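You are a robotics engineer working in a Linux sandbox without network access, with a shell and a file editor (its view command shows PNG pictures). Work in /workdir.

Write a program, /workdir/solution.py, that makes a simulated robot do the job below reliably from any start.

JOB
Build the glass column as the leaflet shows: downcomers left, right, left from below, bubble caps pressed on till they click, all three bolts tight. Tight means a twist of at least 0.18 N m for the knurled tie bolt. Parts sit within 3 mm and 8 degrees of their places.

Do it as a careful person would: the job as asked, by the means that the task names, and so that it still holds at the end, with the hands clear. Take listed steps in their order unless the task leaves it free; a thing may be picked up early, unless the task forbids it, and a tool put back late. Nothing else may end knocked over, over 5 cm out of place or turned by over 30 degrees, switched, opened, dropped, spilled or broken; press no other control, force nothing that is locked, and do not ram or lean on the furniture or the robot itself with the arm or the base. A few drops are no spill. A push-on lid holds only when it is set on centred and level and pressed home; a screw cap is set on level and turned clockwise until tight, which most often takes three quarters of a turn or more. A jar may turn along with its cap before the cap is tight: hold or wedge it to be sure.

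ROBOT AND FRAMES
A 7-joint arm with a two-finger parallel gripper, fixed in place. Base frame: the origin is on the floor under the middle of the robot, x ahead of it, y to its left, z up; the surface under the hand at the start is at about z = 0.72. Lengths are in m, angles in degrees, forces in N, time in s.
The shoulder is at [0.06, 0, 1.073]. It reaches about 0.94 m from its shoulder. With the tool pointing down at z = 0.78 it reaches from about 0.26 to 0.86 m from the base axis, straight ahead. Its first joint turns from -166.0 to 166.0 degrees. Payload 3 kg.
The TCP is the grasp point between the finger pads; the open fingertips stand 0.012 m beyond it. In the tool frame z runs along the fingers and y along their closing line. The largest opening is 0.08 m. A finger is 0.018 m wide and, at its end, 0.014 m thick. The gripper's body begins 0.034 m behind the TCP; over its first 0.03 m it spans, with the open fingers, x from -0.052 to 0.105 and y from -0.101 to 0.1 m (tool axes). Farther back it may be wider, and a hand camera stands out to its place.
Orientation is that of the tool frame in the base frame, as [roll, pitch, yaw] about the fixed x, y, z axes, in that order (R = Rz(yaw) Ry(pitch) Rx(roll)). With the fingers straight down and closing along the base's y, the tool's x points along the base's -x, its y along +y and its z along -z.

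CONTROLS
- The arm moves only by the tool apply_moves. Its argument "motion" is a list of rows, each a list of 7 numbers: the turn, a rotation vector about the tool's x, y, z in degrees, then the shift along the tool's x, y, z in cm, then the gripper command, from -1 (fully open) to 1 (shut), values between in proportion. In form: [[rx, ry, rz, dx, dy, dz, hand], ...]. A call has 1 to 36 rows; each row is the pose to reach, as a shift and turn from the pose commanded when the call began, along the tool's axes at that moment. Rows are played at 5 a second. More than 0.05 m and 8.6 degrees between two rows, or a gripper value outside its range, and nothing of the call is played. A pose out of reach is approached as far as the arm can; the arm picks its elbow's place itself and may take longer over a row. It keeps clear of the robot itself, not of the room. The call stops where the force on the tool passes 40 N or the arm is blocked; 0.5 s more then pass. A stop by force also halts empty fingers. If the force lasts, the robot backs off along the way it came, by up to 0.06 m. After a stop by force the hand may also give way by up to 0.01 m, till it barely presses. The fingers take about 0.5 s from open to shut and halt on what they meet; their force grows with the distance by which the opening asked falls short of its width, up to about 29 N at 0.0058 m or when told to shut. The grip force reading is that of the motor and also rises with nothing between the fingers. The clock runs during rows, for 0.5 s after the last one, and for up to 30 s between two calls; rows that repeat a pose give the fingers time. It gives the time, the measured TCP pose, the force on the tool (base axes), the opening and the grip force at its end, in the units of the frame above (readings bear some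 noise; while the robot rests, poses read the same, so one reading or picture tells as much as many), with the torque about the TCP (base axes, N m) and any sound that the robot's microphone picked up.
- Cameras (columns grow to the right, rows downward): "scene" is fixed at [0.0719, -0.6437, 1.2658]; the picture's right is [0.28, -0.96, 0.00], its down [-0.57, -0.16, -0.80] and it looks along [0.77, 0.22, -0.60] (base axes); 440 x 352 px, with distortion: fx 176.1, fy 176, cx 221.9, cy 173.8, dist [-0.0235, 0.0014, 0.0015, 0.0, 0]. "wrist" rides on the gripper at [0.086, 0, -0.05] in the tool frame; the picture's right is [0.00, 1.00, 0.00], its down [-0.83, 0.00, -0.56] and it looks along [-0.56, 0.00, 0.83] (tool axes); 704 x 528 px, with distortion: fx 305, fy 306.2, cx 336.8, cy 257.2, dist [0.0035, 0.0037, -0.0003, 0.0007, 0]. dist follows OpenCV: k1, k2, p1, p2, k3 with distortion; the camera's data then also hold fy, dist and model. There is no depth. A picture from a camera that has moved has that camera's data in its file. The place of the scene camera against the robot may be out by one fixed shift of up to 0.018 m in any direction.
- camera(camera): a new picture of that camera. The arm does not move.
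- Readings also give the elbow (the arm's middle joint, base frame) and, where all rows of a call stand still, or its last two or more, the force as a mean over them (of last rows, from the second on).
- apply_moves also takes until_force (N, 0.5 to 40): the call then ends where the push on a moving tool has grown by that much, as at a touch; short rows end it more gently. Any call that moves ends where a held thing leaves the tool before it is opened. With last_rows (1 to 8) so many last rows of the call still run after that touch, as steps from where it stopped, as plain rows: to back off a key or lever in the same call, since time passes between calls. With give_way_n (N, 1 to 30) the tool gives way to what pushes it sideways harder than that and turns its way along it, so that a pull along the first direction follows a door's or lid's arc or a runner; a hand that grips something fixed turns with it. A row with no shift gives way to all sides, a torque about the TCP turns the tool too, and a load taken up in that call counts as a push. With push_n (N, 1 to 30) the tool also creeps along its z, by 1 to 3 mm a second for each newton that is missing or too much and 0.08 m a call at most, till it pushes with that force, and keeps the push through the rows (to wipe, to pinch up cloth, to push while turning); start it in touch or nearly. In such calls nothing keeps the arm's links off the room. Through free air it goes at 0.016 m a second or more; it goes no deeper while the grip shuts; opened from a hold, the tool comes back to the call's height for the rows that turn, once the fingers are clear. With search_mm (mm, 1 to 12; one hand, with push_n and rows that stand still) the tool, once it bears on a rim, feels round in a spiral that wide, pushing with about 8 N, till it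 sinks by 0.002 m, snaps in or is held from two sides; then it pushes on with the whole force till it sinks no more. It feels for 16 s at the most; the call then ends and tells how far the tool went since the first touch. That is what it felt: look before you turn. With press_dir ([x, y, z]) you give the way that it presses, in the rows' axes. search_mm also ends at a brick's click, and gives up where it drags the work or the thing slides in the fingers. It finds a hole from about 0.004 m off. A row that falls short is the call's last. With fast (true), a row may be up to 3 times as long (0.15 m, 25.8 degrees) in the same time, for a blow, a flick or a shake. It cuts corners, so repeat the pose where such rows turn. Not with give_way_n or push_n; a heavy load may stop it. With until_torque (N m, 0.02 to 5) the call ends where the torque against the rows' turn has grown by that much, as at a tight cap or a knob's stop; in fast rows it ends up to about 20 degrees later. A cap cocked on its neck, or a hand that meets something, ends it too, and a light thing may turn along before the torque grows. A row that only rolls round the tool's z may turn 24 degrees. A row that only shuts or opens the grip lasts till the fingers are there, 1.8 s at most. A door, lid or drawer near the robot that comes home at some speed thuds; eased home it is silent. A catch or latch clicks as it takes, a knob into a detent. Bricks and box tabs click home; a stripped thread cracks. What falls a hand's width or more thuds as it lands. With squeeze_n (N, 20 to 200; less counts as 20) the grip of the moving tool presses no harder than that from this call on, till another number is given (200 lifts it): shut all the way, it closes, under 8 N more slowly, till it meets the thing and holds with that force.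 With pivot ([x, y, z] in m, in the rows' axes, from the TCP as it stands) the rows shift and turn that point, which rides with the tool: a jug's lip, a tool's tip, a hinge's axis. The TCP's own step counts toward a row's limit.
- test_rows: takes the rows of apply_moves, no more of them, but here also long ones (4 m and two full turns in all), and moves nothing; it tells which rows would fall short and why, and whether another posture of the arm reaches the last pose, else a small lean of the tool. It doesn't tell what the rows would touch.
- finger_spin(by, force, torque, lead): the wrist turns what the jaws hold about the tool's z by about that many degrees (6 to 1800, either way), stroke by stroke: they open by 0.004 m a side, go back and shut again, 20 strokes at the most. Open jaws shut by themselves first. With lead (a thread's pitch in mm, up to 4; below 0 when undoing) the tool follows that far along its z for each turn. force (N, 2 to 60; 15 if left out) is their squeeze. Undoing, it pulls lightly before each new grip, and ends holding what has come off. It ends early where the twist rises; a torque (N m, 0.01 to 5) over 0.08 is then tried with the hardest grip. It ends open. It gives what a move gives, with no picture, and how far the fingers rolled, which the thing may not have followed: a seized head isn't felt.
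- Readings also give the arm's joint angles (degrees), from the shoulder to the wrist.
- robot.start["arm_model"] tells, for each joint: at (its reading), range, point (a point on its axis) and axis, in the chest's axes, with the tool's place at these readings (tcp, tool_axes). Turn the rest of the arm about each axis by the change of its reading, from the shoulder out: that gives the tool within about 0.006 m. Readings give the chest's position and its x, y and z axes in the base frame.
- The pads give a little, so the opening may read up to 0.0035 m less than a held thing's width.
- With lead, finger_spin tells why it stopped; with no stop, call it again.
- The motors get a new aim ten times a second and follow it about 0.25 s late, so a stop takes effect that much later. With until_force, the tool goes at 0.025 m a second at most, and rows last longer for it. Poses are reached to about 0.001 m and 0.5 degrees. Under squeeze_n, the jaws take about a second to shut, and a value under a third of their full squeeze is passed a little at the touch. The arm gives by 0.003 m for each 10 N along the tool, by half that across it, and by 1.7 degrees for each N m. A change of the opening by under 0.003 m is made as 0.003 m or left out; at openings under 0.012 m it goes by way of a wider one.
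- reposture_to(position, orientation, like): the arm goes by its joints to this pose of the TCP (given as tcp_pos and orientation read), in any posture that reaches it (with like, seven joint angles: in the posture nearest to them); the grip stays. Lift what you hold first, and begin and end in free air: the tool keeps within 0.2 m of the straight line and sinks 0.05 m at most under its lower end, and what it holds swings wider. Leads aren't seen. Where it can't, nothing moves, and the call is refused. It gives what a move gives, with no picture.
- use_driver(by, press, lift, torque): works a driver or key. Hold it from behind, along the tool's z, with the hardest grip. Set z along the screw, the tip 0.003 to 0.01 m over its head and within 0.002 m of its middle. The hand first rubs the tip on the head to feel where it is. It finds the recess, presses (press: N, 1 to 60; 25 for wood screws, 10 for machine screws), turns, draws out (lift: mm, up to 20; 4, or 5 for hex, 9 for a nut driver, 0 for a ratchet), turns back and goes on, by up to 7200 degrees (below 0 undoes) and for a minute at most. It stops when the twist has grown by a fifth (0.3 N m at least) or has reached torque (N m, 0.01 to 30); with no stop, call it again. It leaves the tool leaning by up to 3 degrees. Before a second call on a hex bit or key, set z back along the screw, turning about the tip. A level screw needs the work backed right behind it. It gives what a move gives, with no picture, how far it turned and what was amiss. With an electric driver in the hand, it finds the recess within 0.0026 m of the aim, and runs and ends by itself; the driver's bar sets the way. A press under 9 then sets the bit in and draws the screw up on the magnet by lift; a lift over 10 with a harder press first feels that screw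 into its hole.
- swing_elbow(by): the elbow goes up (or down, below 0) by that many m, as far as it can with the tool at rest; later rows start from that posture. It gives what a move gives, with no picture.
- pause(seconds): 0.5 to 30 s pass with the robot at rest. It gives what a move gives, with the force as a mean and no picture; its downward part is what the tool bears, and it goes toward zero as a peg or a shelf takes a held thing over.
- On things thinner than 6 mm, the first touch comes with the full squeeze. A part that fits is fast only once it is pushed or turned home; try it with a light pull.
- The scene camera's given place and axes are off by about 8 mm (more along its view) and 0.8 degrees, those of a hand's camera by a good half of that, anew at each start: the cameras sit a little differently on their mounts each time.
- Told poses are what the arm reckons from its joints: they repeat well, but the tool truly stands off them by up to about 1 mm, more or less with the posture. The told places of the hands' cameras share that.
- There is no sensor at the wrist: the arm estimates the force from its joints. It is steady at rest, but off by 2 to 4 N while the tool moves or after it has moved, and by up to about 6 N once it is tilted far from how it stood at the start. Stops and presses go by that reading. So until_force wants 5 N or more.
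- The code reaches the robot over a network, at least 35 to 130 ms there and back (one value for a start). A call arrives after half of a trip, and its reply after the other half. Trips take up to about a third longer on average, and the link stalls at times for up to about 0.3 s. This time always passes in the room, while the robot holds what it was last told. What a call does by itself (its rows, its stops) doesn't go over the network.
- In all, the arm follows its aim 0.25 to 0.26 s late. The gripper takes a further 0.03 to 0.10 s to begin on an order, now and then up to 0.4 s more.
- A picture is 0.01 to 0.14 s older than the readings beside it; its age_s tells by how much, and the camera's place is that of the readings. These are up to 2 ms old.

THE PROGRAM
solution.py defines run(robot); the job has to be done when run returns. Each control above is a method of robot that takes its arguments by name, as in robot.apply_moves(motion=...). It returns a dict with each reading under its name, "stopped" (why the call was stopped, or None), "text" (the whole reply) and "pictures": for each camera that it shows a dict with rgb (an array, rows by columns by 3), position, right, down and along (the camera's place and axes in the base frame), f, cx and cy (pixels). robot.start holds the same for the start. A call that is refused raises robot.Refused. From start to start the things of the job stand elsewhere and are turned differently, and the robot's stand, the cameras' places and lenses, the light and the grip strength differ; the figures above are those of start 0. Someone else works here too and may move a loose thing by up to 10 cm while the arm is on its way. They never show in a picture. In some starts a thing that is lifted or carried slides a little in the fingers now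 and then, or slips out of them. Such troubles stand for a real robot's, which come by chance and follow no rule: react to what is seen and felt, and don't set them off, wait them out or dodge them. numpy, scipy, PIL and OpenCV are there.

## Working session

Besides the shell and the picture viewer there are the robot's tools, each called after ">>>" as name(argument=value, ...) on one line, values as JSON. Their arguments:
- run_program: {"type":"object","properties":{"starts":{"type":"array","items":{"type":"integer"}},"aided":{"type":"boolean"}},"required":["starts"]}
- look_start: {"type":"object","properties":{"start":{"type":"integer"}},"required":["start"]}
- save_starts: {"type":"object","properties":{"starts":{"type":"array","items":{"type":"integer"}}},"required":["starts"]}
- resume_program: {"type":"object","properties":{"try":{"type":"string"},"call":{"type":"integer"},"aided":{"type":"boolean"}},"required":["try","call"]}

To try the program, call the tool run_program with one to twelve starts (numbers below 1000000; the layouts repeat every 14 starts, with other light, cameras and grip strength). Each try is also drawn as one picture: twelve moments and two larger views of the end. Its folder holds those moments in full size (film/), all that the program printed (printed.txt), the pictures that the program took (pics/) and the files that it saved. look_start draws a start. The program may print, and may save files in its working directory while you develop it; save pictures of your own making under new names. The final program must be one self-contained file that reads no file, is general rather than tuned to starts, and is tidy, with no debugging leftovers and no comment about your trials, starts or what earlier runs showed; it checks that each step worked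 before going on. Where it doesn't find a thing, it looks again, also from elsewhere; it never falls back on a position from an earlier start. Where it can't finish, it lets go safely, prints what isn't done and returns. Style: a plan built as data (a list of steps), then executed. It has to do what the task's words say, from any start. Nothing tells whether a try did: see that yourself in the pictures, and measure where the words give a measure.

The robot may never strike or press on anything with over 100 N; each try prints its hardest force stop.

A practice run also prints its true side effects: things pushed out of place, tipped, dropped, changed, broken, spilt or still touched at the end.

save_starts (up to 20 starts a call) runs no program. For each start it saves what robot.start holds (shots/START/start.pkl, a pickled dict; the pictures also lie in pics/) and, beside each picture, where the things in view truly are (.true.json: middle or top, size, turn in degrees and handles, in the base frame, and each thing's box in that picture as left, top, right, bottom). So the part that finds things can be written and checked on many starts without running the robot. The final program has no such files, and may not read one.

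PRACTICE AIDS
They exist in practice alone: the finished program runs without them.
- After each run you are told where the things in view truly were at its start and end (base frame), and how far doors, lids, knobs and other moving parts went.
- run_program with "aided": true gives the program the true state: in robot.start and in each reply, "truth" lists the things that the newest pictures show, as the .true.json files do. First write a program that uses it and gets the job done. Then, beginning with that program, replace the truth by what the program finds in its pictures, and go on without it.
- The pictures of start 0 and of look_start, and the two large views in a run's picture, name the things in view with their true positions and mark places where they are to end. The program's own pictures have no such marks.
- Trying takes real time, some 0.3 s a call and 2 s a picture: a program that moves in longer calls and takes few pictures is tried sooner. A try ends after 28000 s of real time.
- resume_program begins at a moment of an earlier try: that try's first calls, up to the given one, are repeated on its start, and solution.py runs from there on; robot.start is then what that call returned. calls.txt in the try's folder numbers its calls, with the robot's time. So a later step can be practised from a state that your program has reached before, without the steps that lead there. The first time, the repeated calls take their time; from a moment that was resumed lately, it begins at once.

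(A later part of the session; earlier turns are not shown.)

```bash
cd /workdir; cat src/a_head* src/b_kit* src/c_view*
```

```text
"""Builds the bubble plate column with a fixed arm, a two-finger hand and its wrist camera."""
from collections import Counter
from dataclasses import dataclass, field, replace
from functools import cached_property
from itertools import chain, product, takewhile

import cv2
import numpy as np
from scipy.spatial import cKDTree
from scipy.spatial.transform import Rotation

UP = np.array([0.0, 0.0, 1.0])
MM = 0.001


class Trouble(Exception):
    """A step did not work."""


def rot(vector):
    return Rotation.from_rotvec(vector, degrees=True).as_matrix()


def rotvec(matrix):
    return Rotation.from_matrix(matrix).as_rotvec(degrees=True)


def yawed(angle):
    return rot(UP * angle)


def toward(angle):
    return np.array([np.cos(np.radians(angle)), np.sin(np.radians(angle)), 0.0])


def bearing(vector):
    return float(np.degrees(np.arctan2(vector[1], vector[0])))


def wrap(angle, period=360.0):
    return (angle + period / 2) % period - period / 2


def norm(vector):
    return np.linalg.norm(vector, axis=-1)


def unit(vector):
    return vector / np.maximum(norm(vector), 1e-12)[..., None]


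def level(point, z=0.0):
    return np.array([point[0], point[1], z])


def angle_between(a, b):
    return float(np.degrees(np.arccos(np.clip(unit(a) @ unit(b), -1, 1))))


def turn_onto(a, b):
    """The smallest rotation that takes one direction to another."""
    return rot(unit(np.cross(a, b)) * angle_between(a, b))


def circle(radius, count):
    angles = np.linspace(0, 2 * np.pi, count, endpoint=False)
    return radius * np.stack([np.cos(angles), np.sin(angles), 0 * angles], -1)


class Placed:
    """Anything with an origin (at) and axes."""

    def point(self, x=0.0, y=0.0, z=0.0):
        return self.at + self.axes @ [x, y, z]

    def local(self, points):
        return (points - self.at) @ self.axes

    def spun(self, angle):
        return replace(self, axes=self.axes @ yawed(angle))

    def shifted(self, shift):
        return replace(self, at=self.at + shift)

    def raised(self, height):
        return self.shifted(UP * height)

    def turned(self, turn, pivot):
        return replace(self, at=pivot + turn @ (self.at - pivot), axes=turn @ self.axes)

    def seen_from(self, frame):
        return replace(self, at=frame.local(self.at), axes=frame.axes.T @ self.axes)

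    def carried_by(self, frame):
        return replace(self, at=frame.point(*self.at), axes=frame.axes @ self.axes)


@dataclass(eq=False)
class Pose(Placed):
    """The TCP and the tool's axes."""
    at: np.ndarray
    axes: np.ndarray


# ---------------------------------------------------------------- the kit

ANY, DARK, LIGHT, WARM, COOL = range(5)  # how the inside of an edge differs from its outside


@dataclass(eq=False)
class Shape:
    """A piece of the kit in mm, z up from its lowest point as it stands."""
    name: str
    drums: list                                 # solid: (inner radius, outer radius, from z, to z)
    rings: list = field(default_factory=list)   # round edges: (radius, z, cue[, x, y])
    sides: list = field(default_factory=list)   # flanks of cylinders: (radius, from z, to z, cue)
    lines: list = field(default_factory=list)   # straight edges, anticlockwise: (from, to, cue)
    face: tuple = ()                            # what catches the eye: (inner radius, outer radius, z, cue)
    grip: tuple = ()                            # where it is held: (width, z, the most that the hand may lean)
    period: float = 0.0                         # the turn after which it looks the same; 0 if round
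    upright: float = 1.5                        # the tilt below which pictures can't tell it from upright
    lying: float = 0.0                          # its tilt when it has fallen over
    clear: bool = False                         # its own body hides none of its edges
    evident: float = 0.45                       # the share of its edges that it has to show from afar

    @property
    def height(self):
        return max(drum[3] for drum in self.drums) * MM

    @property
    def radius(self):
        return max(drum[1] for drum in self.drums) * MM

    @cached_property
    def extent(self):
        """How far it reaches from its axis."""
        return norm(self.skin[:, :2]).max()

    @cached_property
    def skin(self):
        """Points (m) on its outside."""
        rims = [circle(outer, int(8 + 2 * outer)) + UP * z for _, outer, low, high in self.drums
                for z in np.linspace(low, high, 2 + int((high - low) / 12))]
        return np.vstack(rims + [np.linspace(start, end, 30) for start, end, _ in self.lines]) * MM


@dataclass(eq=False)
class Thing(Placed):
    """A shape somewhere, and the share of its edges that the pictures bore out."""
    shape: Shape
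    at: np.ndarray
    axes: np.ndarray = field(default_factory=lambda: np.eye(3))
    score: float = 0.0

    @property
    def skin(self):
        return self.at + self.shape.skin @ self.axes.T

    @property
    def top(self):
        return self.point(z=self.shape.height)

    @property
    def middle(self):
        return self.point(z=self.shape.height / 2)

    @property
    def tilt(self):
        return angle_between(self.axes[:, 2], UP)

    @property
    def fallen(self):
        return self.tilt > 40

    @property
    def yaw(self):
        return bearing(self.axes[:, 0])

    @property
    def handle(self):
        return self.point(z=self.shape.grip[1] * MM)

    def pointed(self, axis):
        """The thing swung about its handle until it points along an axis."""
        return self.turned(turn_onto(self.axes[:, 2], axis), self.handle)

    def settled(self, doubt):
        """The thing upright, if its tilt is less than doubt, or flat on its side if it nearly is; otherwise None."""
        if self.tilt < doubt:
            return self.pointed(UP)
        return self.pointed(level(self.axes[:, 2])) if abs(self.tilt - 90) < 5 + doubt else None


TABLE = 0.72
BOARD = np.array([(-0.12, -0.42, -0.012), (0.18, 0.42, 0.0)])  # corners, from the middle of the foot
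STEEL = [(-70, -85, 16), (80, -85, 16), (80, 85, 16), (-70, 85, 16)]
LOBES = circle(52, 3)
DOWNCOMER_OFFSET = 18

FOOT = Shape(
    "foot", drums=[(0, 35, 16, 20), (24.7, 26.6, 20, 25)], face=(0, 35, 20, WARM), period=360,
    rings=[(35, 20, WARM), (35, 16, WARM)],
    lines=[(STEEL[k - 1], STEEL[k], ANY) for k in range(4)])
GLASS = Shape(
    "glass", drums=[(27, 30, 0, 34)], face=(26, 31, 34, LIGHT), grip=(60, 19, 45), clear=True,
    rings=[(29.7, 33.8, LIGHT), (27.1, 33.8, DARK), (29.8, 1.1, LIGHT), (26.9, 1.1, DARK)])
PLATE = Shape(
    "plate", face=(0, 30, 8, WARM), grip=(12, 19.5, 15), period=360, evident=0.3,
    drums=[(24.9, 26.6, 0, 11), (24.7, 25.5, 11, 13), (24, 29.8, 5, 8), (0, 25, 5, 6), (0, 6, 6, 20.5), (0, 4.3, 20.5, 22)],
    rings=[(29.9, 8, WARM), (29.8, 5, WARM), (26.6, 8, COOL), (25, 8, WARM), (24.7, 13, WARM), (4.3, 22, DARK),
           (5.3, 8, ANY, DOWNCOMER_OFFSET, 0), (4.1, 6, COOL, DOWNCOMER_OFFSET, 0)])
DOWNCOMER = Shape(
    "downcomer", drums=[(0, 4, 0, 16), (0, 6, 16, 32)], face=(0, 6, 28, WARM), grip=(12, 28, 45),
    upright=3, lying=90, evident=0.65,
    rings=[(6, 32, ANY), (2.8, 32, DARK), (3.6, 0.4, WARM)], sides=[(6, 17, 31, WARM), (4, 2, 15, WARM)])
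CAP = Shape(
    "cap", drums=[(6, 9.8, 0, 15), (0, 9, 15, 16.6), (0, 5, 16.6, 18)], face=(0, 10, 16, WARM), grip=(20, 12, 45),
    upright=12, lying=90, evident=0.42,
    rings=[(9.2, 16.6, WARM), (9.7, 0, WARM)], sides=[(9.9, 1, 15, WARM)])
FLANGE = Shape(
    "flange", drums=[(24.9, 26.6, 0, 5), (0, 37, 5, 10), (10.5, 13.5, 10, 34.5), (11.2, 12.3, 34.5, 36)],
    face=(0, 45, 10, WARM), grip=(27, 24, 30), period=120, evident=0.52,
    rings=[(11.1, 36, ANY)] + [(4.5, 10, ANY, x, y) for x, y, _ in LOBES], sides=[(13.4, 11, 34, ANY)],
    lines=[tuple(lobe + 12 * toward(120 * k - 60) + UP * 10 for lobe in LOBES[[k - 1, k]]) + (ANY,) for k in range(3)])
BOLT = Shape(
    "bolt", drums=[(0, 3, 0, 166), (0, 12.7, 166, 178)], face=(0, 13, 176, DARK), grip=(26, 173, 45), upright=0.7,
    rings=[(12.8, 177.7, DARK), (12.7, 166.5, DARK)], sides=[(12.9, 167, 177, DARK), (2.7, 4, 160, ANY)])
THERMOMETER = Shape(
    "thermometer", drums=[(0, 10, 0, 19), (0, 13, 19, 25), (0, 20.8, 25, 38)],
    face=(0, 17, 38, LIGHT), grip=(42, 30.5, 45), period=360, lying=65,
    rings=[(19, 38, LIGHT), (20.8, 37.5, ANY), (20.8, 25.3, ANY)], sides=[(20.9, 26, 37, ANY), (10, 2, 18, LIGHT)],
    lines=[((3, -0.7, 38), (13, -0.7, 38), DARK), ((13, 0.7, 38), (3, 0.7, 38), DARK)])

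HOLDERS = {  # for each part: the drum of its holders, and their places on the board (m from the middle of the foot)
    PLATE: ((0, 16, 0, 12), [(-0.05, 0.17), (0.04, 0.17), (0.13, 0.17)]),
    FLANGE: ((0, 16, 0, 12), [(-0.005, -0.345)]),
    DOWNCOMER: ((4.5, 9, 0, 18), [(-0.045, -0.15), (-0.045, -0.205), (-0.045, -0.26)]),
    CAP: ((0, 5, 0, 6), [(0.015, -0.15), (0.015, -0.205), (0.015, -0.26)]),
    BOLT: ((3.5, 9, 0, 45), [(0.13, -0.16), (0.13, -0.245), (0.13, -0.33)]),
    THERMOMETER: ((10.5, 15, 0, 22), [(0.13, 0.0)])}


class Board:
    """The board that the kit comes on, placed by the foot as it first stands."""

    def __init__(self, foot):
        self.frame = foot
        self.holders_of = {part: [Thing(Shape("holder", [drum]), foot.point(x, y)) for x, y in places]
                           for part, (drum, places) in HOLDERS.items()}
        self.holders = sum(self.holders_of.values(), [])
        self.leaflet = np.array([foot.point(0.2 + 0.18 * up, y, 0.27 * up - 0.012)
                                 for up in np.linspace(0, 1, 16) for y in np.linspace(0.08, 0.49, 20)])

    def ground(self, points):
        """The height of the board or the table under each point."""
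        local = self.frame.local(points)[..., :2]
        return self.frame.at[2] + BOARD[0, 2] * ((local < BOARD[0, :2]) | (local > BOARD[1, :2])).any(-1)

    def lift(self, thing):
        """How far a thing is above the ground."""
        return float((thing.skin[:, 2] - self.ground(thing.skin)).min())

    def grid(self, step, beyond):
        x, y = np.meshgrid(*(np.arange(low - beyond, high + beyond, step) for low, high in BOARD.T[:2]))
        return self.frame.at + np.stack([x, y, 0 * x], -1) @ self.frame.axes.T




# ---------------------------------------------------------------- pictures

def finger_boxes(opening):
    """The fingers as boxes (low corner, high corner) in the tool frame."""
    half = opening / 2
    steps = [(0.009, half, half + 0.0155, -0.007, 0.012),
             (0.010, half + 0.007, half + 0.021, -0.018, -0.007),
             (0.011, half + 0.008, half + 0.027, -0.034, -0.018)]
    return ([[(-x, y0, z0), (x, y1, z1)] for x, y0, y1, z0, z1 in steps]
            + [[(-x, -y1, z0), (x, -y0, z1)] for x, y0, y1, z0, z1 in steps])


def corners(boxes):
    pick = np.array([[i, j, k] for i in (0, 1) for j in (0, 1) for k in (0, 1)])
    return np.array(boxes)[:, pick, np.arange(3)]


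class View:
    """A picture of the wrist camera, whose mount is a shift (mm) and a turn (degrees) off its place (lens) on the tool."""

    def __init__(self, picture, lens, mount, pose, opening):
        self.picture, self.pose, self.opening = picture, pose, opening
        self.rgb = cv2.GaussianBlur(np.asarray(picture["rgb"], np.float32), (0, 0), 0.7)
        left, _, right = np.linalg.svd(np.array([picture["right"], picture["down"], picture["along"]]).T)
        self.told = pose.point(*lens), left @ right
        self.mount(mount)
        self.mask_hand()

    def mount(self, mount):
        self.eye = self.told[0] + self.told[1] @ mount[:3] * MM
        self.axes = self.told[1] @ rot(mount[3:])

    def mask_hand(self):
        self.free = np.zeros(self.rgb.shape[:2], np.uint8)
        self.free[5:-5, 5:-5] = 1
        for box in corners(finger_boxes(self.opening) + [[(-0.02, -0.1, -0.05), (0.02, 0.1, -0.034)]]):
            outline = cv2.convexHull(self.project(self.pose.at + box @ self.pose.axes.T).astype(np.int32))
            cv2.fillConvexPoly(self.free, outline, 0)
            cv2.polylines(self.free, [outline], True, 0, 5)

    def project(self, points):
        """Pixel coordinates of base-frame points; what is behind the lens falls outside the picture."""
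        picture, local = self.picture, (points - self.eye) @ self.axes
        depth = np.maximum(local[..., 2], 1e-6)
        x, y = np.clip(local[..., 0] / depth, -4, 4), np.clip(local[..., 1] / depth, -4, 4)
        k1, k2, p1, p2, k3 = picture.get("dist", (0, 0, 0, 0, 0))
        r = x * x + y * y
        gain = 1 + r * (k1 + r * (k2 + r * k3))
        column = picture["f"] * (x * gain + 2 * p1 * x * y + p2 * (r + 2 * x * x)) + picture["cx"]
        row = picture.get("fy", picture["f"]) * (y * gain + p1 * (r + 2 * y * y) + 2 * p2 * x * y) + picture["cy"]
        return np.stack([column, row], -1) - 0.5

    @staticmethod
    def read(image, pixels, method=cv2.INTER_LINEAR):
        flat = pixels.reshape(-1, 2).astype(np.float32)
        padded = np.resize(flat, (len(flat) // 1024 + 1, 1024, 2))
        values = cv2.remap(image, padded, None, method).reshape(-1, *image.shape[2:])
        return values[:len(flat)].reshape(*pixels.shape[:-1], *image.shape[2:])

    def colour(self, points):
        return self.read(self.rgb, self.project(points))

    def shows(self, points):
        return self.read(self.free, self.project(points), cv2.INTER_NEAREST) > 0


def warmth(rgb):
    return (rgb[..., 0] - rgb[..., 2]) / (rgb.mean(-1) + 10)


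def inside(shape, points, margin=0.15):
    """Which points (mm, in the shape's frame) lie in its body."""
    radius, z = np.hypot(points[..., 0], points[..., 1]), points[..., 2]
    return np.any([(radius > (inner + margin if inner else -1)) & (radius < outer - margin)
                   & (z > low - 0.01) & (z < high - 0.01) for inner, outer, low, high in shape.drums], 0)


def outline(thing, view, others=()):
    """The edges of a thing that a view shows: points (m, its own frame), tangents, outward directions, cues."""
    shape, eye = thing.shape, (view.eye - thing.at) @ thing.axes / MM
    edges = []
    for radius, z, cue, *centre in shape.rings:
        out = circle(1, int(16 + 2 * radius))
        edges.append((out * radius + [*(centre or (0, 0)), z], np.cross(UP, out), out, cue))
    for radius, low, high, cue in shape.sides:
        if norm(eye[:2]) > 2 * radius:
            for sign in (-1, 1):
                out = toward(bearing(eye) + sign * np.degrees(np.arccos(radius / norm(eye[:2]))))
                edges.append((out * radius + np.linspace(UP * low, UP * high, int(5 + (high - low) / 5)), UP, out, cue))
    for start, end, cue in shape.lines:
        along = unit(np.subtract(end, start))
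        count = int(np.clip(norm(np.subtract(end, start)) / 3, 12, 32))
        edges.append((np.linspace(start, end, count)[1:-1], along, np.cross(along, UP), cue))
    points, tangents, outs = (np.vstack([np.broadcast_to(edge[k], edge[0].shape) for edge in edges]) for k in range(3))
    cues = np.concatenate([np.full(len(edge[0]), edge[3]) for edge in edges])
    rays = points[:, None] + unit(eye - points)[:, None] * np.geomspace(0.6, 70, 36)[:, None]
    seen = view.shows(thing.at + points * MM @ thing.axes.T)
    for other in (thing, *others):
        if not other.shape.clear and norm(other.middle - thing.middle) < 0.06 + thing.shape.height / 2:
            seen &= ~inside(other.shape, ((thing.at - other.at) / MM + rays @ thing.axes.T) @ other.axes).any(1)
    return points[seen] * MM, tangents[seen], outs[seen], cues[seen]


def edge_pixels(thing, view, points, tangents, outs):
    """Where edges fall in the picture, and their outward normals there."""
    pixels, ahead, beyond = (view.project(thing.at + (points + 1e-4 * step) @ thing.axes.T) for step in (0, tangents, outs))
    normals = unit(ahead - pixels)[:, ::-1] * [1, -1]
    return pixels, normals * np.where(((beyond - pixels) * normals).sum(1) < 0, -1, 1)[:, None]


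def edge_profiles(view, pixels, normals, cues, reach):
    """Along each normal, in half pixels: the strength of an edge there, and whether it is of the expected kind."""
    offsets = np.arange(-2 * np.ceil(reach) - 4, 2 * np.ceil(reach) + 5) / 2
    rgb = view.read(view.rgb, pixels[:, None] + offsets[:, None] * normals[:, None], cv2.INTER_CUBIC)
    strength = norm(rgb[:, 4:-2] - rgb[:, 2:-4])
    lighter = (rgb[:, 2:-4] - rgb[:, 4:-2]).sum(-1)
    warmer = warmth(rgb[:, :-6]) - warmth(rgb[:, 6:])
    fitting = np.choose(cues[:, None], [True, lighter < 0, lighter > 0, warmer > 0.07, warmer < -0.07])
    return offsets[3:-3], strength, fitting


def nearest_edges(view, pixels, normals, cues, reach):
    """How far along each normal the picture has the edge; nan where it has none."""
    offsets, strength, fitting = edge_profiles(view, pixels, normals, cues, reach)
    before, here, after = strength[:, :-2], strength[:, 1:-1], strength[:, 2:]
    peaks = (here >= after) & (here > before) & (here > 4) & fitting[:, 1:-1]
    merit = peaks * np.sqrt(here) * np.exp(-(offsets[1:-1] / reach) ** 2)
    best = np.arange(len(pixels)), merit.argmax(1)
    fraction = (before[best] - after[best]) / np.minimum(before[best] - 2 * here[best] + after[best], -1e-6) / 4
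    return np.where(merit[best] > 0, offsets[1:-1][best[1]] + fraction, np.nan)


def adjust(views, pose_of, spread, reaches=(3, 2, 2), start=None, others=()):
    """Fits the parameters of pose_of (prior: zero, give or take spread) to the edges in the views.

    Returns them and the thing, scored by the share of its edges that the pictures bear out.
    """
    spread = np.array(spread, float)
    values = np.zeros(len(spread)) if start is None else np.array(start, float)
    free, score = np.flatnonzero(spread), 0.0
    for reach in reaches:
        slopes, misses = [], []
        for view in views:
            thing = pose_of(values)
            points, tangents, outs, cues = outline(thing, view, others)
            if len(points) < 8:
                continue
            pixels, normals = edge_pixels(thing, view, points, tangents, outs)
            grain = max(1.0, view.picture["f"] * 0.55 * MM / norm(thing.top - view.eye))
            misses.append(nearest_edges(view, pixels, normals, cues, reach * grain) / grain)
            columns = []
            for nudge in np.eye(len(values))[free] * 0.01:
                moved = pose_of(values + nudge)
                columns.append(((view.project(moved.at + points @ moved.axes.T) - pixels) * normals).sum(1) / 0.01)
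            slopes.append(np.transpose(columns) / grain)
        if not misses:
            break
        slopes, misses = np.vstack(slopes), np.concatenate(misses)
        found, misses, step = ~np.isnan(misses), np.nan_to_num(misses), np.zeros(len(free))
        for _ in range(8):
            weighted = slopes.T * found / (1 + ((misses - slopes @ step) / (reach / 4)) ** 2)
            step = np.linalg.solve(weighted @ slopes + np.diag(spread[free] ** -2),
                                   weighted @ misses - values[free] / spread[free] ** 2)
        values[free] += step
        score = float(np.mean(found & (abs(misses - slopes @ step) < 1.0)))
    return values, replace(pose_of(values), score=score)


def best_shift(views, thing, directions, span, others=()):
    """The shift (mm along two directions, up to span) at which a thing's edges match the pictures best."""
    steps = np.linspace(-span, span, 2 * int(np.clip(span * 2, 6, 25)) + 1)
    shifts = np.stack(np.meshgrid(steps, steps), -1).reshape(-1, 2)
    merit = np.zeros(len(shifts))
    for view in views:
        points, tangents, outs, cues = outline(thing, view, others)
        if len(points) < 8:
            continue
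        pixels, normals = edge_pixels(thing, view, points, tangents, outs)
        moved = view.project(thing.at + points @ thing.axes.T + (shifts * MM @ directions)[:, None])
        along = ((moved - pixels) * normals).sum(-1)
        offsets, strength, fitting = edge_profiles(view, pixels, normals, cues, abs(along).max() + 1)
        strength = (strength * fitting)[np.arange(len(points)), np.rint((along - offsets[0]) * 2).astype(int)]
        merit += (strength / (strength + 15)).sum(1)
    return shifts[np.argmax(merit - 1e-6 * norm(shifts))]


def best_turn(views, thing, reach, others=()):
    """A thing turned about its own axis to where its holes, corners or marks match the pictures best."""
    marks = replace(thing.shape, rings=[ring for ring in thing.shape.rings if ring[3:]], sides=[])

    def merit(angle):
        turned, total = replace(thing.spun(angle), shape=marks), 0.0
        for view in views:
            points, tangents, outs, cues = outline(turned, view, others)
            if len(points):
                _, strength, fitting = edge_profiles(view, *edge_pixels(turned, view, points, tangents, outs), cues, reach)
                strength = np.minimum((strength * fitting).max(1), np.median((strength * fitting).max(1)))
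                total += ((strength - 5) / (strength + 15)).sum()
        return total

    return thing.spun(max(np.arange(0, thing.shape.period, 4), key=merit, default=0))


def displaced(thing, frame, pivot, change):
    """A thing shifted (mm) along and turned (degrees) about the axes of a frame at a pivot."""
    return thing.turned(rot(frame @ change[3:]), pivot).shifted(frame @ change[:3] * MM)


def locate(views, thing, spread, span=0, frame=np.eye(3), pivot=None, others=()):
    """Refines a thing's pose; spread tells how far it may be off in shift (mm) and turn (degrees)."""
    pivot = thing.at if pivot is None else pivot
    start = np.zeros(6)
    if span:
        loosest = np.argsort(spread[:3])[1:]
        start[loosest] = best_shift(views, thing, frame.T[loosest], span, others)
    return adjust(views, lambda change: displaced(thing, frame, pivot, change), spread, start=start, others=others)[1]


def calibrate(views, foot):
    """The camera's mount and the foot's pose that best explain several views of the foot."""
    def pose_of(values):
        for view in views:
            view.mount(values[:6])
        return displaced(foot, np.eye(3), foot.at, values[6:])

    values, foot = adjust(views, pose_of, [5, 5, 5, 0.6, 0.6, 0.6, 8, 8, 2, 0, 0, 3], (24, 18, 12, 8, 5, 3, 2, 2))
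    return values[:6], foot
```

```bash
cd /workdir; cat src/d_find* src/e_arm* src/f_plan*
```

```text
# ---------------------------------------------------------------- finding things

CELL = 0.0015
LOW = 0.024  # the most that a loose thing is above the ground, on a holder or on the foot


def steepness(view, points, covers=()):
    """How steeply a view looks down on points; 0 where it doesn't show them or one of the covers is in the way."""
    free = view.free.copy()
    for cover in covers:
        cv2.fillConvexPoly(free, cv2.convexHull(view.project(cover).astype(np.int32)), 0)
    return view.read(cv2.erode(free, None), view.project(points), cv2.INTER_NEAREST) * unit(view.eye - points)[..., 2]


def spots(views, grid, face, count, covers=()):
    """The points of a level grid around which the pictures look most like a face."""
    inner, outer, _, cue = face
    steep, rgb = np.zeros(grid.shape[:2]), np.zeros(grid.shape, np.float32)
    for view in views:
        here = steepness(view, grid, covers)
        rgb[here > steep] = view.colour(grid)[here > steep]
        steep = np.maximum(steep, here)
    lightness, shown = np.log(rgb.mean(-1) + 10), (steep > 0).astype(np.float32)
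    tone = {WARM: warmth(rgb) + 0.4 * lightness, LIGHT: lightness, DARK: -lightness}[cue]
    band = max(4, (outer - inner) / 3)
    half = int((outer + band) * MM / CELL)
    x, y = np.mgrid[-half:half + 1, -half:half + 1] * CELL / MM
    off = np.maximum(inner - np.hypot(x, y), np.hypot(x, y) - outer)

    def contrast(quarter):
        masks = [(quarter & zone) / (quarter & zone).sum() for zone in (off <= 0, (off > 0) & (off <= band))]
        shares = [cv2.filter2D(shown, -1, mask) for mask in masks]
        means = [cv2.filter2D(tone * shown, -1, mask) / np.maximum(share, 0.1) for mask, share in zip(masks, shares)]
        return (means[0] - means[1]) * (np.minimum(*shares) > 0.3)

    merit = np.sort([contrast((x * sx >= 0) & (y * sy >= 0)) for sx in (-1, 1) for sy in (-1, 1)], 0)[:3].mean(0)
    peaks = (merit > 0.02) & (merit == cv2.dilate(merit, np.ones((half * 4 // 3 | 1,) * 2)))
    return list(grid[peaks][np.argsort(-merit[peaks])[:count]])


def views_of(views, point, count=3):
    """The views that show a point, the steepest first."""
    steep = [steepness(view, point + circle(0.012, 6)).min() for view in views]
    return [views[k] for k in np.argsort(steep)[::-1][:count] if steep[k] > 0]


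def recognise(views, thing, others=()):
    """Fits a rough guess to the views: across the first one, then along its line of sight, then freely."""
    thing = locate(views[:1], thing, [5, 5, 0, 0, 0, 0], 6 + thing.shape.radius / MM / 4, others=others)
    if len(views) > 1:
        sight = unit(views[0].eye - thing.middle)
        directions = np.array([sight, 0.1 * unit(np.cross(sight, views[1].eye - thing.middle))])
        thing = thing.shifted(best_shift(views, thing, directions, 18, others) * MM @ directions)
    for _ in range(2):
        thing = locate(views, thing, [5, 5, 5, 3, 3, 3], pivot=thing.middle, others=others)
    return thing


def plain(shape):
    """A shape without the edges that depend on how it is turned."""
    return replace(shape, rings=[ring for ring in shape.rings if not ring[3:]], lines=[])


def standing_at(views, shape, spot, others=()):
    guess = locate(views[:1], Thing(plain(shape), spot - UP * shape.face[2] * MM), [5, 5, 0, 0, 0, 0], 8, others=others)
    guess = replace(guess, shape=shape)
    return recognise(views, best_turn(views[:1], guess, 2), others) if guess.score > 0.2 else guess


def tilted_at(views, board, shape, spot, tilt, others=()):
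    guesses = []
    for angle in range(0, 360, 20):
        axes = yawed(angle) @ rot([0, tilt, 0])
        guess = Thing(plain(shape), spot - axes[:, 2] * shape.height * 0.7, axes)
        guess = guess.shifted(-UP * board.lift(guess))
        guesses.append(locate(views[:2], guess, [5, 5, 3, 3, 3, 8], 25, pivot=guess.middle, others=others))
    return replace(recognise(views, max(guesses, key=lambda guess: guess.score), others), shape=shape)


def find(views, board, shape, count, known):
    """Up to count things of a shape that the views show on or near the board, apart from the known ones."""
    own = board.holders_of.get(shape, [])
    foreign = [holder for holder in board.holders if holder not in own]
    others, found = board.holders + known, []

    def vacant(point):
        return all(norm((point - thing.middle)[:2]) > thing.shape.radius + 0.003 for thing in known + found + foreign)

    def accept(things):
        for thing in sorted(things, key=lambda thing: -thing.score):
            if len(found) < count and thing.score > shape.evident and -0.006 < board.lift(thing) < LOW and vacant(thing.middle):
                found.append(thing.settled(max(shape.upright, 8)) or thing)

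    covers = [board.leaflet] + [thing.skin for thing in known + foreign if not thing.shape.clear]
    rise = UP * shape.face[2] * MM
    places = [holder.at + rise for holder in own]
    if shape is not BOLT:  # a bolt stands nowhere but in a holder
        places = spots(views, board.grid(CELL, 0.13) + rise, shape.face, 3 * count + 4, covers) + places
    places = [(spot, near) for spot in places if vacant(spot) and (near := views_of(views, spot))]
    accept([standing_at(near, shape, spot, others) for spot, near in places])
    for tilt in filter(None, (shape.lying, 18 * (shape is not BOLT))):
        places = [(spot, near) for spot, near in places if vacant(spot) and len(found) < count][:6]
        accept([tilted_at(near, board, shape, spot, tilt, others) for spot, near in places])
    return found


def find_foot(view):
    """The foot as one view shows it, with its front toward the robot, or None."""
    x, y = np.meshgrid(np.arange(0, 1.0, CELL), np.arange(-0.9, 0.9, CELL))
    grid = np.stack([x, y, 0 * x + TABLE - BOARD[0, 2] + FOOT.face[2] * MM], -1)
    feet = [standing_at([view], FOOT, spot) for spot in spots([view], grid, FOOT.face, 8)]
    foot = max(feet, key=lambda foot: foot.score, default=None)
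    if foot and foot.score > FOOT.evident:
        return replace(foot, axes=yawed(bearing(foot.at) + wrap(foot.yaw - bearing(foot.at), 180)))
    return None


# ---------------------------------------------------------------- the arm

WIDE, SHUT = 0.08, 0.0
TOUCH = 8  # N
UPPER_ARM, FOREARM = 0.3266, 0.3928


def attitude(heading, lean=0.0):
    """Tool axes with the camera looking along a heading, and the fingers leaning that way from straight down."""
    return yawed(heading) @ rot([0, -lean, 0]) @ np.diag([-1.0, 1.0, -1.0])


class Arm:
    """Moves the tool and keeps track of where it was told to go (aim) and where it is (pose)."""

    def __init__(self, robot):
        self.robot, self.opening, self.heard = robot, WIDE, ""
        self.lens, self.mount = None, np.zeros(6)
        self.note(robot.start)
        self.aim = self.pose
        self.shoulder = np.array(robot.start["chest position"]) + [0.06, 0, 0]

    def note(self, reply):
        self.pose = Pose(np.array(reply["tcp_pos"]), Rotation.from_euler("xyz", reply["orientation"], degrees=True).as_matrix())
        self.force, self.moment, self.width = np.array(reply["wrist_force"]), np.array(reply["moment"]), reply["width"]
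        self.joints, self.heard = reply["joint angles"], self.heard + str(reply.get("heard", ""))
        self.stopped = reply.get("stopped") or next((remark for remark in reply if "out of reach" in remark), None)

    def heard_click(self):
        return "snap" in self.heard or "click" in self.heard

    def look(self):
        picture = self.robot.camera(camera="wrist")["pictures"]["wrist"]
        if self.lens is None:
            self.lens = self.pose.local(np.array(picture["position"]))
        return View(picture, self.lens, self.mount, self.pose, self.width)

    def roll(self, pose):
        """How far the last joint is from the middle of its range in a pose."""
        return wrap(bearing(pose.axes[:, 1]) - bearing(pose.at - self.shoulder) - 135)

    def wrist(self, pose):
        """The wrist's place in a pose, and its axle, which points to the left."""
        back = pose.point(z=-0.207)
        axle = unit(np.cross(back - self.shoulder, pose.axes[:, 2]))
        return back - 0.088 * np.cross(pose.axes[:, 2], axle), axle

    def stretch(self, pose):
        """The share of the arm's full length that a pose needs."""
        return norm(self.wrist(pose)[0] - self.shoulder) / (UPPER_ARM + FOREARM)

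    def forearm(self, pose):
        """The direction in which the forearm leaves the wrist."""
        wrist, axle = self.wrist(pose)
        span = norm(self.shoulder - wrist)
        rise = np.arccos(min((span ** 2 + FOREARM ** 2 - UPPER_ARM ** 2) / (2 * span * FOREARM), 1))
        return rot(axle * (np.degrees(rise) + 12)) @ unit(self.shoulder - wrist)

    def bend(self, pose):
        """The angle of the wrist's middle joint; below zero, the hand is bent back."""
        forearm, back = self.forearm(pose), -pose.axes[:, 2]
        return np.degrees(np.arctan2(np.cross(forearm, back) @ self.wrist(pose)[1], forearm @ back))

    def reaches(self, pose):
        return 0.36 < self.stretch(pose) < 0.992 and abs(self.roll(pose)) < 150 and self.bend(pose) > -18

    def lifted(self, pose, height):
        """A pose moved up to a height, or as near to it as the arm reaches."""
        rises = np.linspace(height - pose.at[2], 0, 20)
        return pose.raised(next((rise for rise in rises if self.stretch(pose.raised(rise)) < 0.993), 0))

    def between(self, start, end, step=0.04, turn=8.0):
        """Poses along a straight line, changing the tilt evenly and rolling the way that the last joint allows."""
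        tilt, last_tilt = (rotvec(turn_onto(-UP, pose.axes[:, 2])) for pose in (start, end))
        plumb = rot(-tilt) @ start.axes
        swing = self.roll(end) - self.roll(start) + wrap(bearing(end.at - self.shoulder) - bearing(start.at - self.shoulder))
        swing += wrap(bearing(rot(-last_tilt) @ end.axes[:, 1]) - bearing(plumb[:, 1]) - swing)
        count = int(max(norm(end.at - start.at) / step, (abs(swing) + norm(last_tilt - tilt)) / turn)) + 1
        return [Pose(start.at + share * (end.at - start.at), rot(tilt + share * (last_tilt - tilt)) @ yawed(share * swing) @ plumb)
                for share in np.arange(1, count + 1) / count]

    def play(self, poses, **options):
        """Goes through poses, one a row. Tells whether it got to the last."""
        while poses:
            steps = [pose.seen_from(self.aim) for pose in poses[:36]]
            steps = list(takewhile(lambda step: norm(rotvec(step.axes)) < 150, steps))
            rows = [[*rotvec(step.axes), *step.at * 100, 1 - 2 * self.opening / WIDE] for step in steps]
            reply = self.robot.apply_moves(motion=np.array(rows).tolist(), **options)
            self.note(reply)
            start, end, poses = self.aim, poses[len(rows) - 1], poses[len(rows):]
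            if self.stopped:
                way = unit(end.at - start.at)
                on_line = Pose(start.at + way * (way @ (self.pose.at - start.at)), start.axes)
                straight = norm(on_line.at - self.pose.at) < 0.002 and norm(rotvec(start.axes.T @ end.axes)) < 0.2
                self.aim = on_line if straight and "line" in self.stopped else self.pose
                return False
            trust = 0.3 if norm(end.at - start.at) > 0.02 and "until_force" not in options else 0.0
            self.aim = Pose(end.at + trust * (self.pose.at - end.at), end.axes @ rot(trust * rotvec(end.axes.T @ self.pose.axes)))
        return True

    def go(self, *waypoints, step=0.04):
        """Moves through free air."""
        poses = []
        for start, end in zip((self.aim, *waypoints), waypoints):
            if norm(end.at - start.at) > 1e-4 or norm(rotvec(start.axes.T @ end.axes)) > 0.05:
                poses += self.between(start, end, step) + [end]
        if not self.play(poses):
            raise Trouble(self.stopped.split(";")[0])

    def feel(self, end, step=0.002, force=TOUCH):
        """Moves slowly, until it touches something. Tells whether it got there."""
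        return self.play(self.between(self.aim, end, step) + [end], until_force=force)

    def come_down(self, pose, tip):
        """Comes down to a pose, and again with a corrected aim while a tip that rides with the tool is off its mark."""
        self.go(pose)
        for _ in range(2):
            if norm(level(self.pose.point(*tip) - pose.point(*tip))) > 0.0006:
                self.aim = self.pose
                self.go(pose.raised(0.008), pose)

    def raise_elbow(self):
        """Brings the elbow back over the line from the shoulder to the hand, which points down in free air."""
        if max(abs(self.joints[2]), abs(self.joints[4])) > 10:
            like = [bearing(self.aim.at - self.shoulder), 0, 0, 115, 0, self.bend(self.aim), -45 - self.roll(self.aim)]
            angles = Rotation.from_matrix(self.aim.axes).as_euler("xyz", degrees=True)
            self.note(self.robot.reposture_to(position=self.aim.at.tolist(), orientation=angles.tolist(), like=list(map(float, like))))
            self.aim = self.pose

    def grip(self, opening, **options):
        self.opening = min(opening, WIDE)
        self.play([self.aim] * 2, **options)

    def relax(self, pushed_from):
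        """Takes back the push that has built up since the force read pushed_from."""
        if self.force[2] - pushed_from[2] > 3 and self.pose.at[2] - self.aim.at[2] > 0.0007:
            self.play([self.aim.raised(self.pose.at[2] - self.aim.at[2])] * 2)


# ---------------------------------------------------------------- room for the hand

PAD = 0.007  # from the TCP to where the pads bear on a part
HAND = [[(-0.025, -0.104, -0.105), (0.025, 0.104, -0.031)],   # boxes in the tool frame: body,
        [(-0.035, -0.06, -0.105), (0.035, 0.06, -0.031)],
        [(-0.055, -0.02, -0.083), (-0.03, 0.02, -0.042)],     # bracket,
        [(0.03, -0.019, -0.088), (0.111, 0.019, -0.043)],     # camera,
        [(-0.033, -0.093, -0.153), (0.033, 0.0, -0.105)],     # plug
        [(-0.048, -0.025, -0.28), (0.048, 0.025, -0.105)],    # and wrist
        [(-0.04, -0.046, -0.28), (0.04, 0.046, -0.105)]]
GIRTH = 0.06  # the radius of the forearm and of the housing to the left of the wrist
HEADROOM = 0.045  # over the board, where the small parts stand


def open_for(shape):
    return min(shape.grip[0] * MM + 0.01, WIDE)


class Room:
    """The things that the hand has to keep clear of, each as if it reached down to the table."""

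    def __init__(self, arm, board, things):
        self.arm, self.board = arm, board
        points = np.vstack([board.leaflet] + [thing.skin for thing in board.holders + things])
        points = points[np.argsort(-points[:, 2])]
        self.tops = points[np.unique(np.rint(points[:, :2] / 0.002), axis=0, return_index=True)[1]]
        points = np.vstack([self.tops - UP * drop for drop in np.arange(0, 0.3, 0.02)])
        self.points = points[points[:, 2] > board.frame.at[2]]

    def gaps(self, pose, opening, held=None, below=0.02):
        """The distances of the near points and of the ground from the hand, what it holds and the forearm."""
        boxes = np.array(finger_boxes(opening) + HAND)
        lowest = pose.at + corners(boxes).reshape(-1, 3) @ pose.axes.T
        local = pose.local(self.points)
        local = local[(norm(local[:, :2]) < 0.14) & (self.points[:, 2] > lowest[:, 2].min() - below)]
        gaps = [norm(np.maximum(np.maximum(boxes[:, :1] - local, local - boxes[:, 1:]), 0)).min(0)]
        wrist, axle = self.arm.wrist(pose)
        housing = np.linspace(wrist, wrist + 0.09 * axle, 4)
        forearm = np.vstack([housing + self.arm.forearm(pose) * up for up in (0, 0.06, 0.12)] + [pose.point(z=-0.207) + 0.03 * axle])
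        tall = self.tops[self.tops[:, 2] > forearm[:, 2].min() - 0.1]
        gaps += [lowest[:, 2] - self.board.ground(lowest), norm(tall - forearm[:, None]).min(0) - GIRTH]
        if held:
            local, shape = held.carried_by(pose).local(self.points), held.shape
            gaps.append(np.maximum(norm(local[:, :2]) - shape.extent, abs(local[:, 2] - shape.height / 2) - shape.height / 2))
        return np.concatenate(gaps)

    def clear(self, poses, opening, held=None, margin=0.01):
        return all(self.gaps(pose, opening, held).min() > margin for pose in poses)

    def route(self, start, end, opening, held=None):
        """Waypoints straight up, across at the lowest safe height, and straight down."""
        near = norm((end.at - start.at)[:2]) < 0.01
        over, hanging = [start, end], start.at[2] - held.carried_by(start).skin[:, 2].min() if held else 0.012
        lowest = 0 if near else self.board.frame.at[2] + HEADROOM + hanging
        for height in max(start.at[2], end.at[2], lowest) + np.arange(0, 0.4, 0.015):
            over = [self.arm.lifted(pose, height) for pose in over]
            if self.clear(self.arm.between(*over, 0.012, 6), opening, held, 0.004 if near else 0.012):
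                return [*over, end]
        raise Trouble("there is no clear way for the hand")

    def grasp(self, thing, angle, lean, deep=False):
        """The tool's pose to hold a thing; unless deep, the fingertips get no lower on it as they lean."""
        dip = 0.005 * (np.cos(np.radians(lean)) - 1) + 0.009 * abs(np.sin(np.radians(lean)))
        axes = thing.axes @ attitude(angle, lean)
        pose = Pose(thing.point(z=thing.shape.grip[1] * MM + (0 if deep else dip)) - PAD * axes[:, 2], axes)
        tips = pose.at + corners(finger_boxes(open_for(thing.shape))).reshape(-1, 3) @ axes.T
        ground = max(self.board.ground(thing.top), thing.skin[:, 2].min())
        return pose.raised(np.clip(ground + 0.0015 - tips[:, 2].min(), 0, 0.006))

    def cost(self, pose, opening):
        """How awkward a pose is; infinite where the hand can't be."""
        if not self.arm.reaches(pose) or pose.axes[2, 2] > -0.45:
            return np.inf
        gaps = self.gaps(pose, opening, below=0.001)
        if gaps.min() < 0.001:
            return np.inf
        strain = (60 * max(self.arm.stretch(pose) - 0.97, 0) + 20 * max(pose.axes[2, 2] + 0.7, 0)
                  + 10 * abs(pose.axes[2, 1]) + abs(self.arm.roll(pose)) / 2000)
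        return np.log1p(np.exp(2 - gaps / 0.003).sum()) + (0.002 / gaps.min()) ** 2 + strain

    def transfer(self, thing, goal):
        """The tool's best poses to take a thing and to put it at a goal, or None."""
        shape, least, best = thing.shape, np.inf, None
        first = bearing(-UP @ thing.axes) if thing.tilt > 10 else 0
        period = 1 if thing.fallen or not shape.period else shape.period
        if goal.fallen:
            goal = goal.spun(bearing(-UP @ goal.axes) - first)
        most = 90 if thing.fallen else shape.grip[2]
        for step, lean in product((15, 5), sorted(range(-most, most + 1, 5), key=lambda lean: abs(abs(lean) - goal.tilt))):
            penalty, angles = abs(abs(lean) - goal.tilt) / 8, np.arange(0, 360, step)
            if penalty > least or (step == 5 and (least < 7 or thing.fallen)):
                continue
            takes, puts = ([self.grasp(place, first + angle, lean, thing.fallen) for angle in angles] for place in (thing, goal))
            costs = [np.array([self.cost(pose, open_for(shape)) for pose in poses]) for poses in (takes, puts)]
            rolls = [np.array([self.arm.roll(pose) for pose in poses]) for poses in (takes, puts)]
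            swing = abs(rolls[0] - self.arm.roll(self.arm.aim))[:, None] + 1.5 * abs(rolls[0][:, None] - rolls[1])
            total = np.where((angles[:, None] - angles) % period == 0, costs[0][:, None] + costs[1] + swing / 2000 + penalty, np.inf)
            take, put = np.unravel_index(total.argmin(), total.shape)
            if total[take, put] < least:
                least, best = total[take, put], (takes[take], puts[put])
        self.least = least  # dev
        return best

    def second_view(self, first, opening):
        """A pose near the first from which the camera sees the same place from another direction."""
        ahead, aside = -unit(level(first.axes[:, 0])), unit(level(first.axes[:, 1]))
        for shift in (0.07 * ahead, 0.06 * aside, -0.06 * aside, 0.035 * ahead, -0.05 * ahead):
            pose = first.shifted(shift + 0.02 * UP)
            if self.arm.reaches(pose) and self.clear(self.arm.between(first, pose, 0.012), opening, margin=0.004):
                return pose
        return first.raised(0.1)

    def free_places(self, thing):
        """A thing as it would lie in the open within easy reach, pointing one way or another; the roomiest places first."""
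        grid = self.board.grid(0.03, 0).reshape(-1, 3)
        flat = np.ptp(self.board.ground(grid[:, None] + circle(0.035, 8)), axis=1) == 0
        grid = grid[flat & (norm((grid - self.arm.shoulder)[:, :2]) < 0.74)]
        for spot in grid[np.argsort(-cKDTree(self.tops[:, :2]).query(grid[:, :2])[0])][:3]:
            for angle in range(0, 360, 45):
                place = Thing(thing.shape, thing.at, yawed(angle) @ rot([0, thing.shape.lying, 0]))
                place = place.shifted(spot - place.middle)
                yield place.raised(-self.board.lift(place))
```

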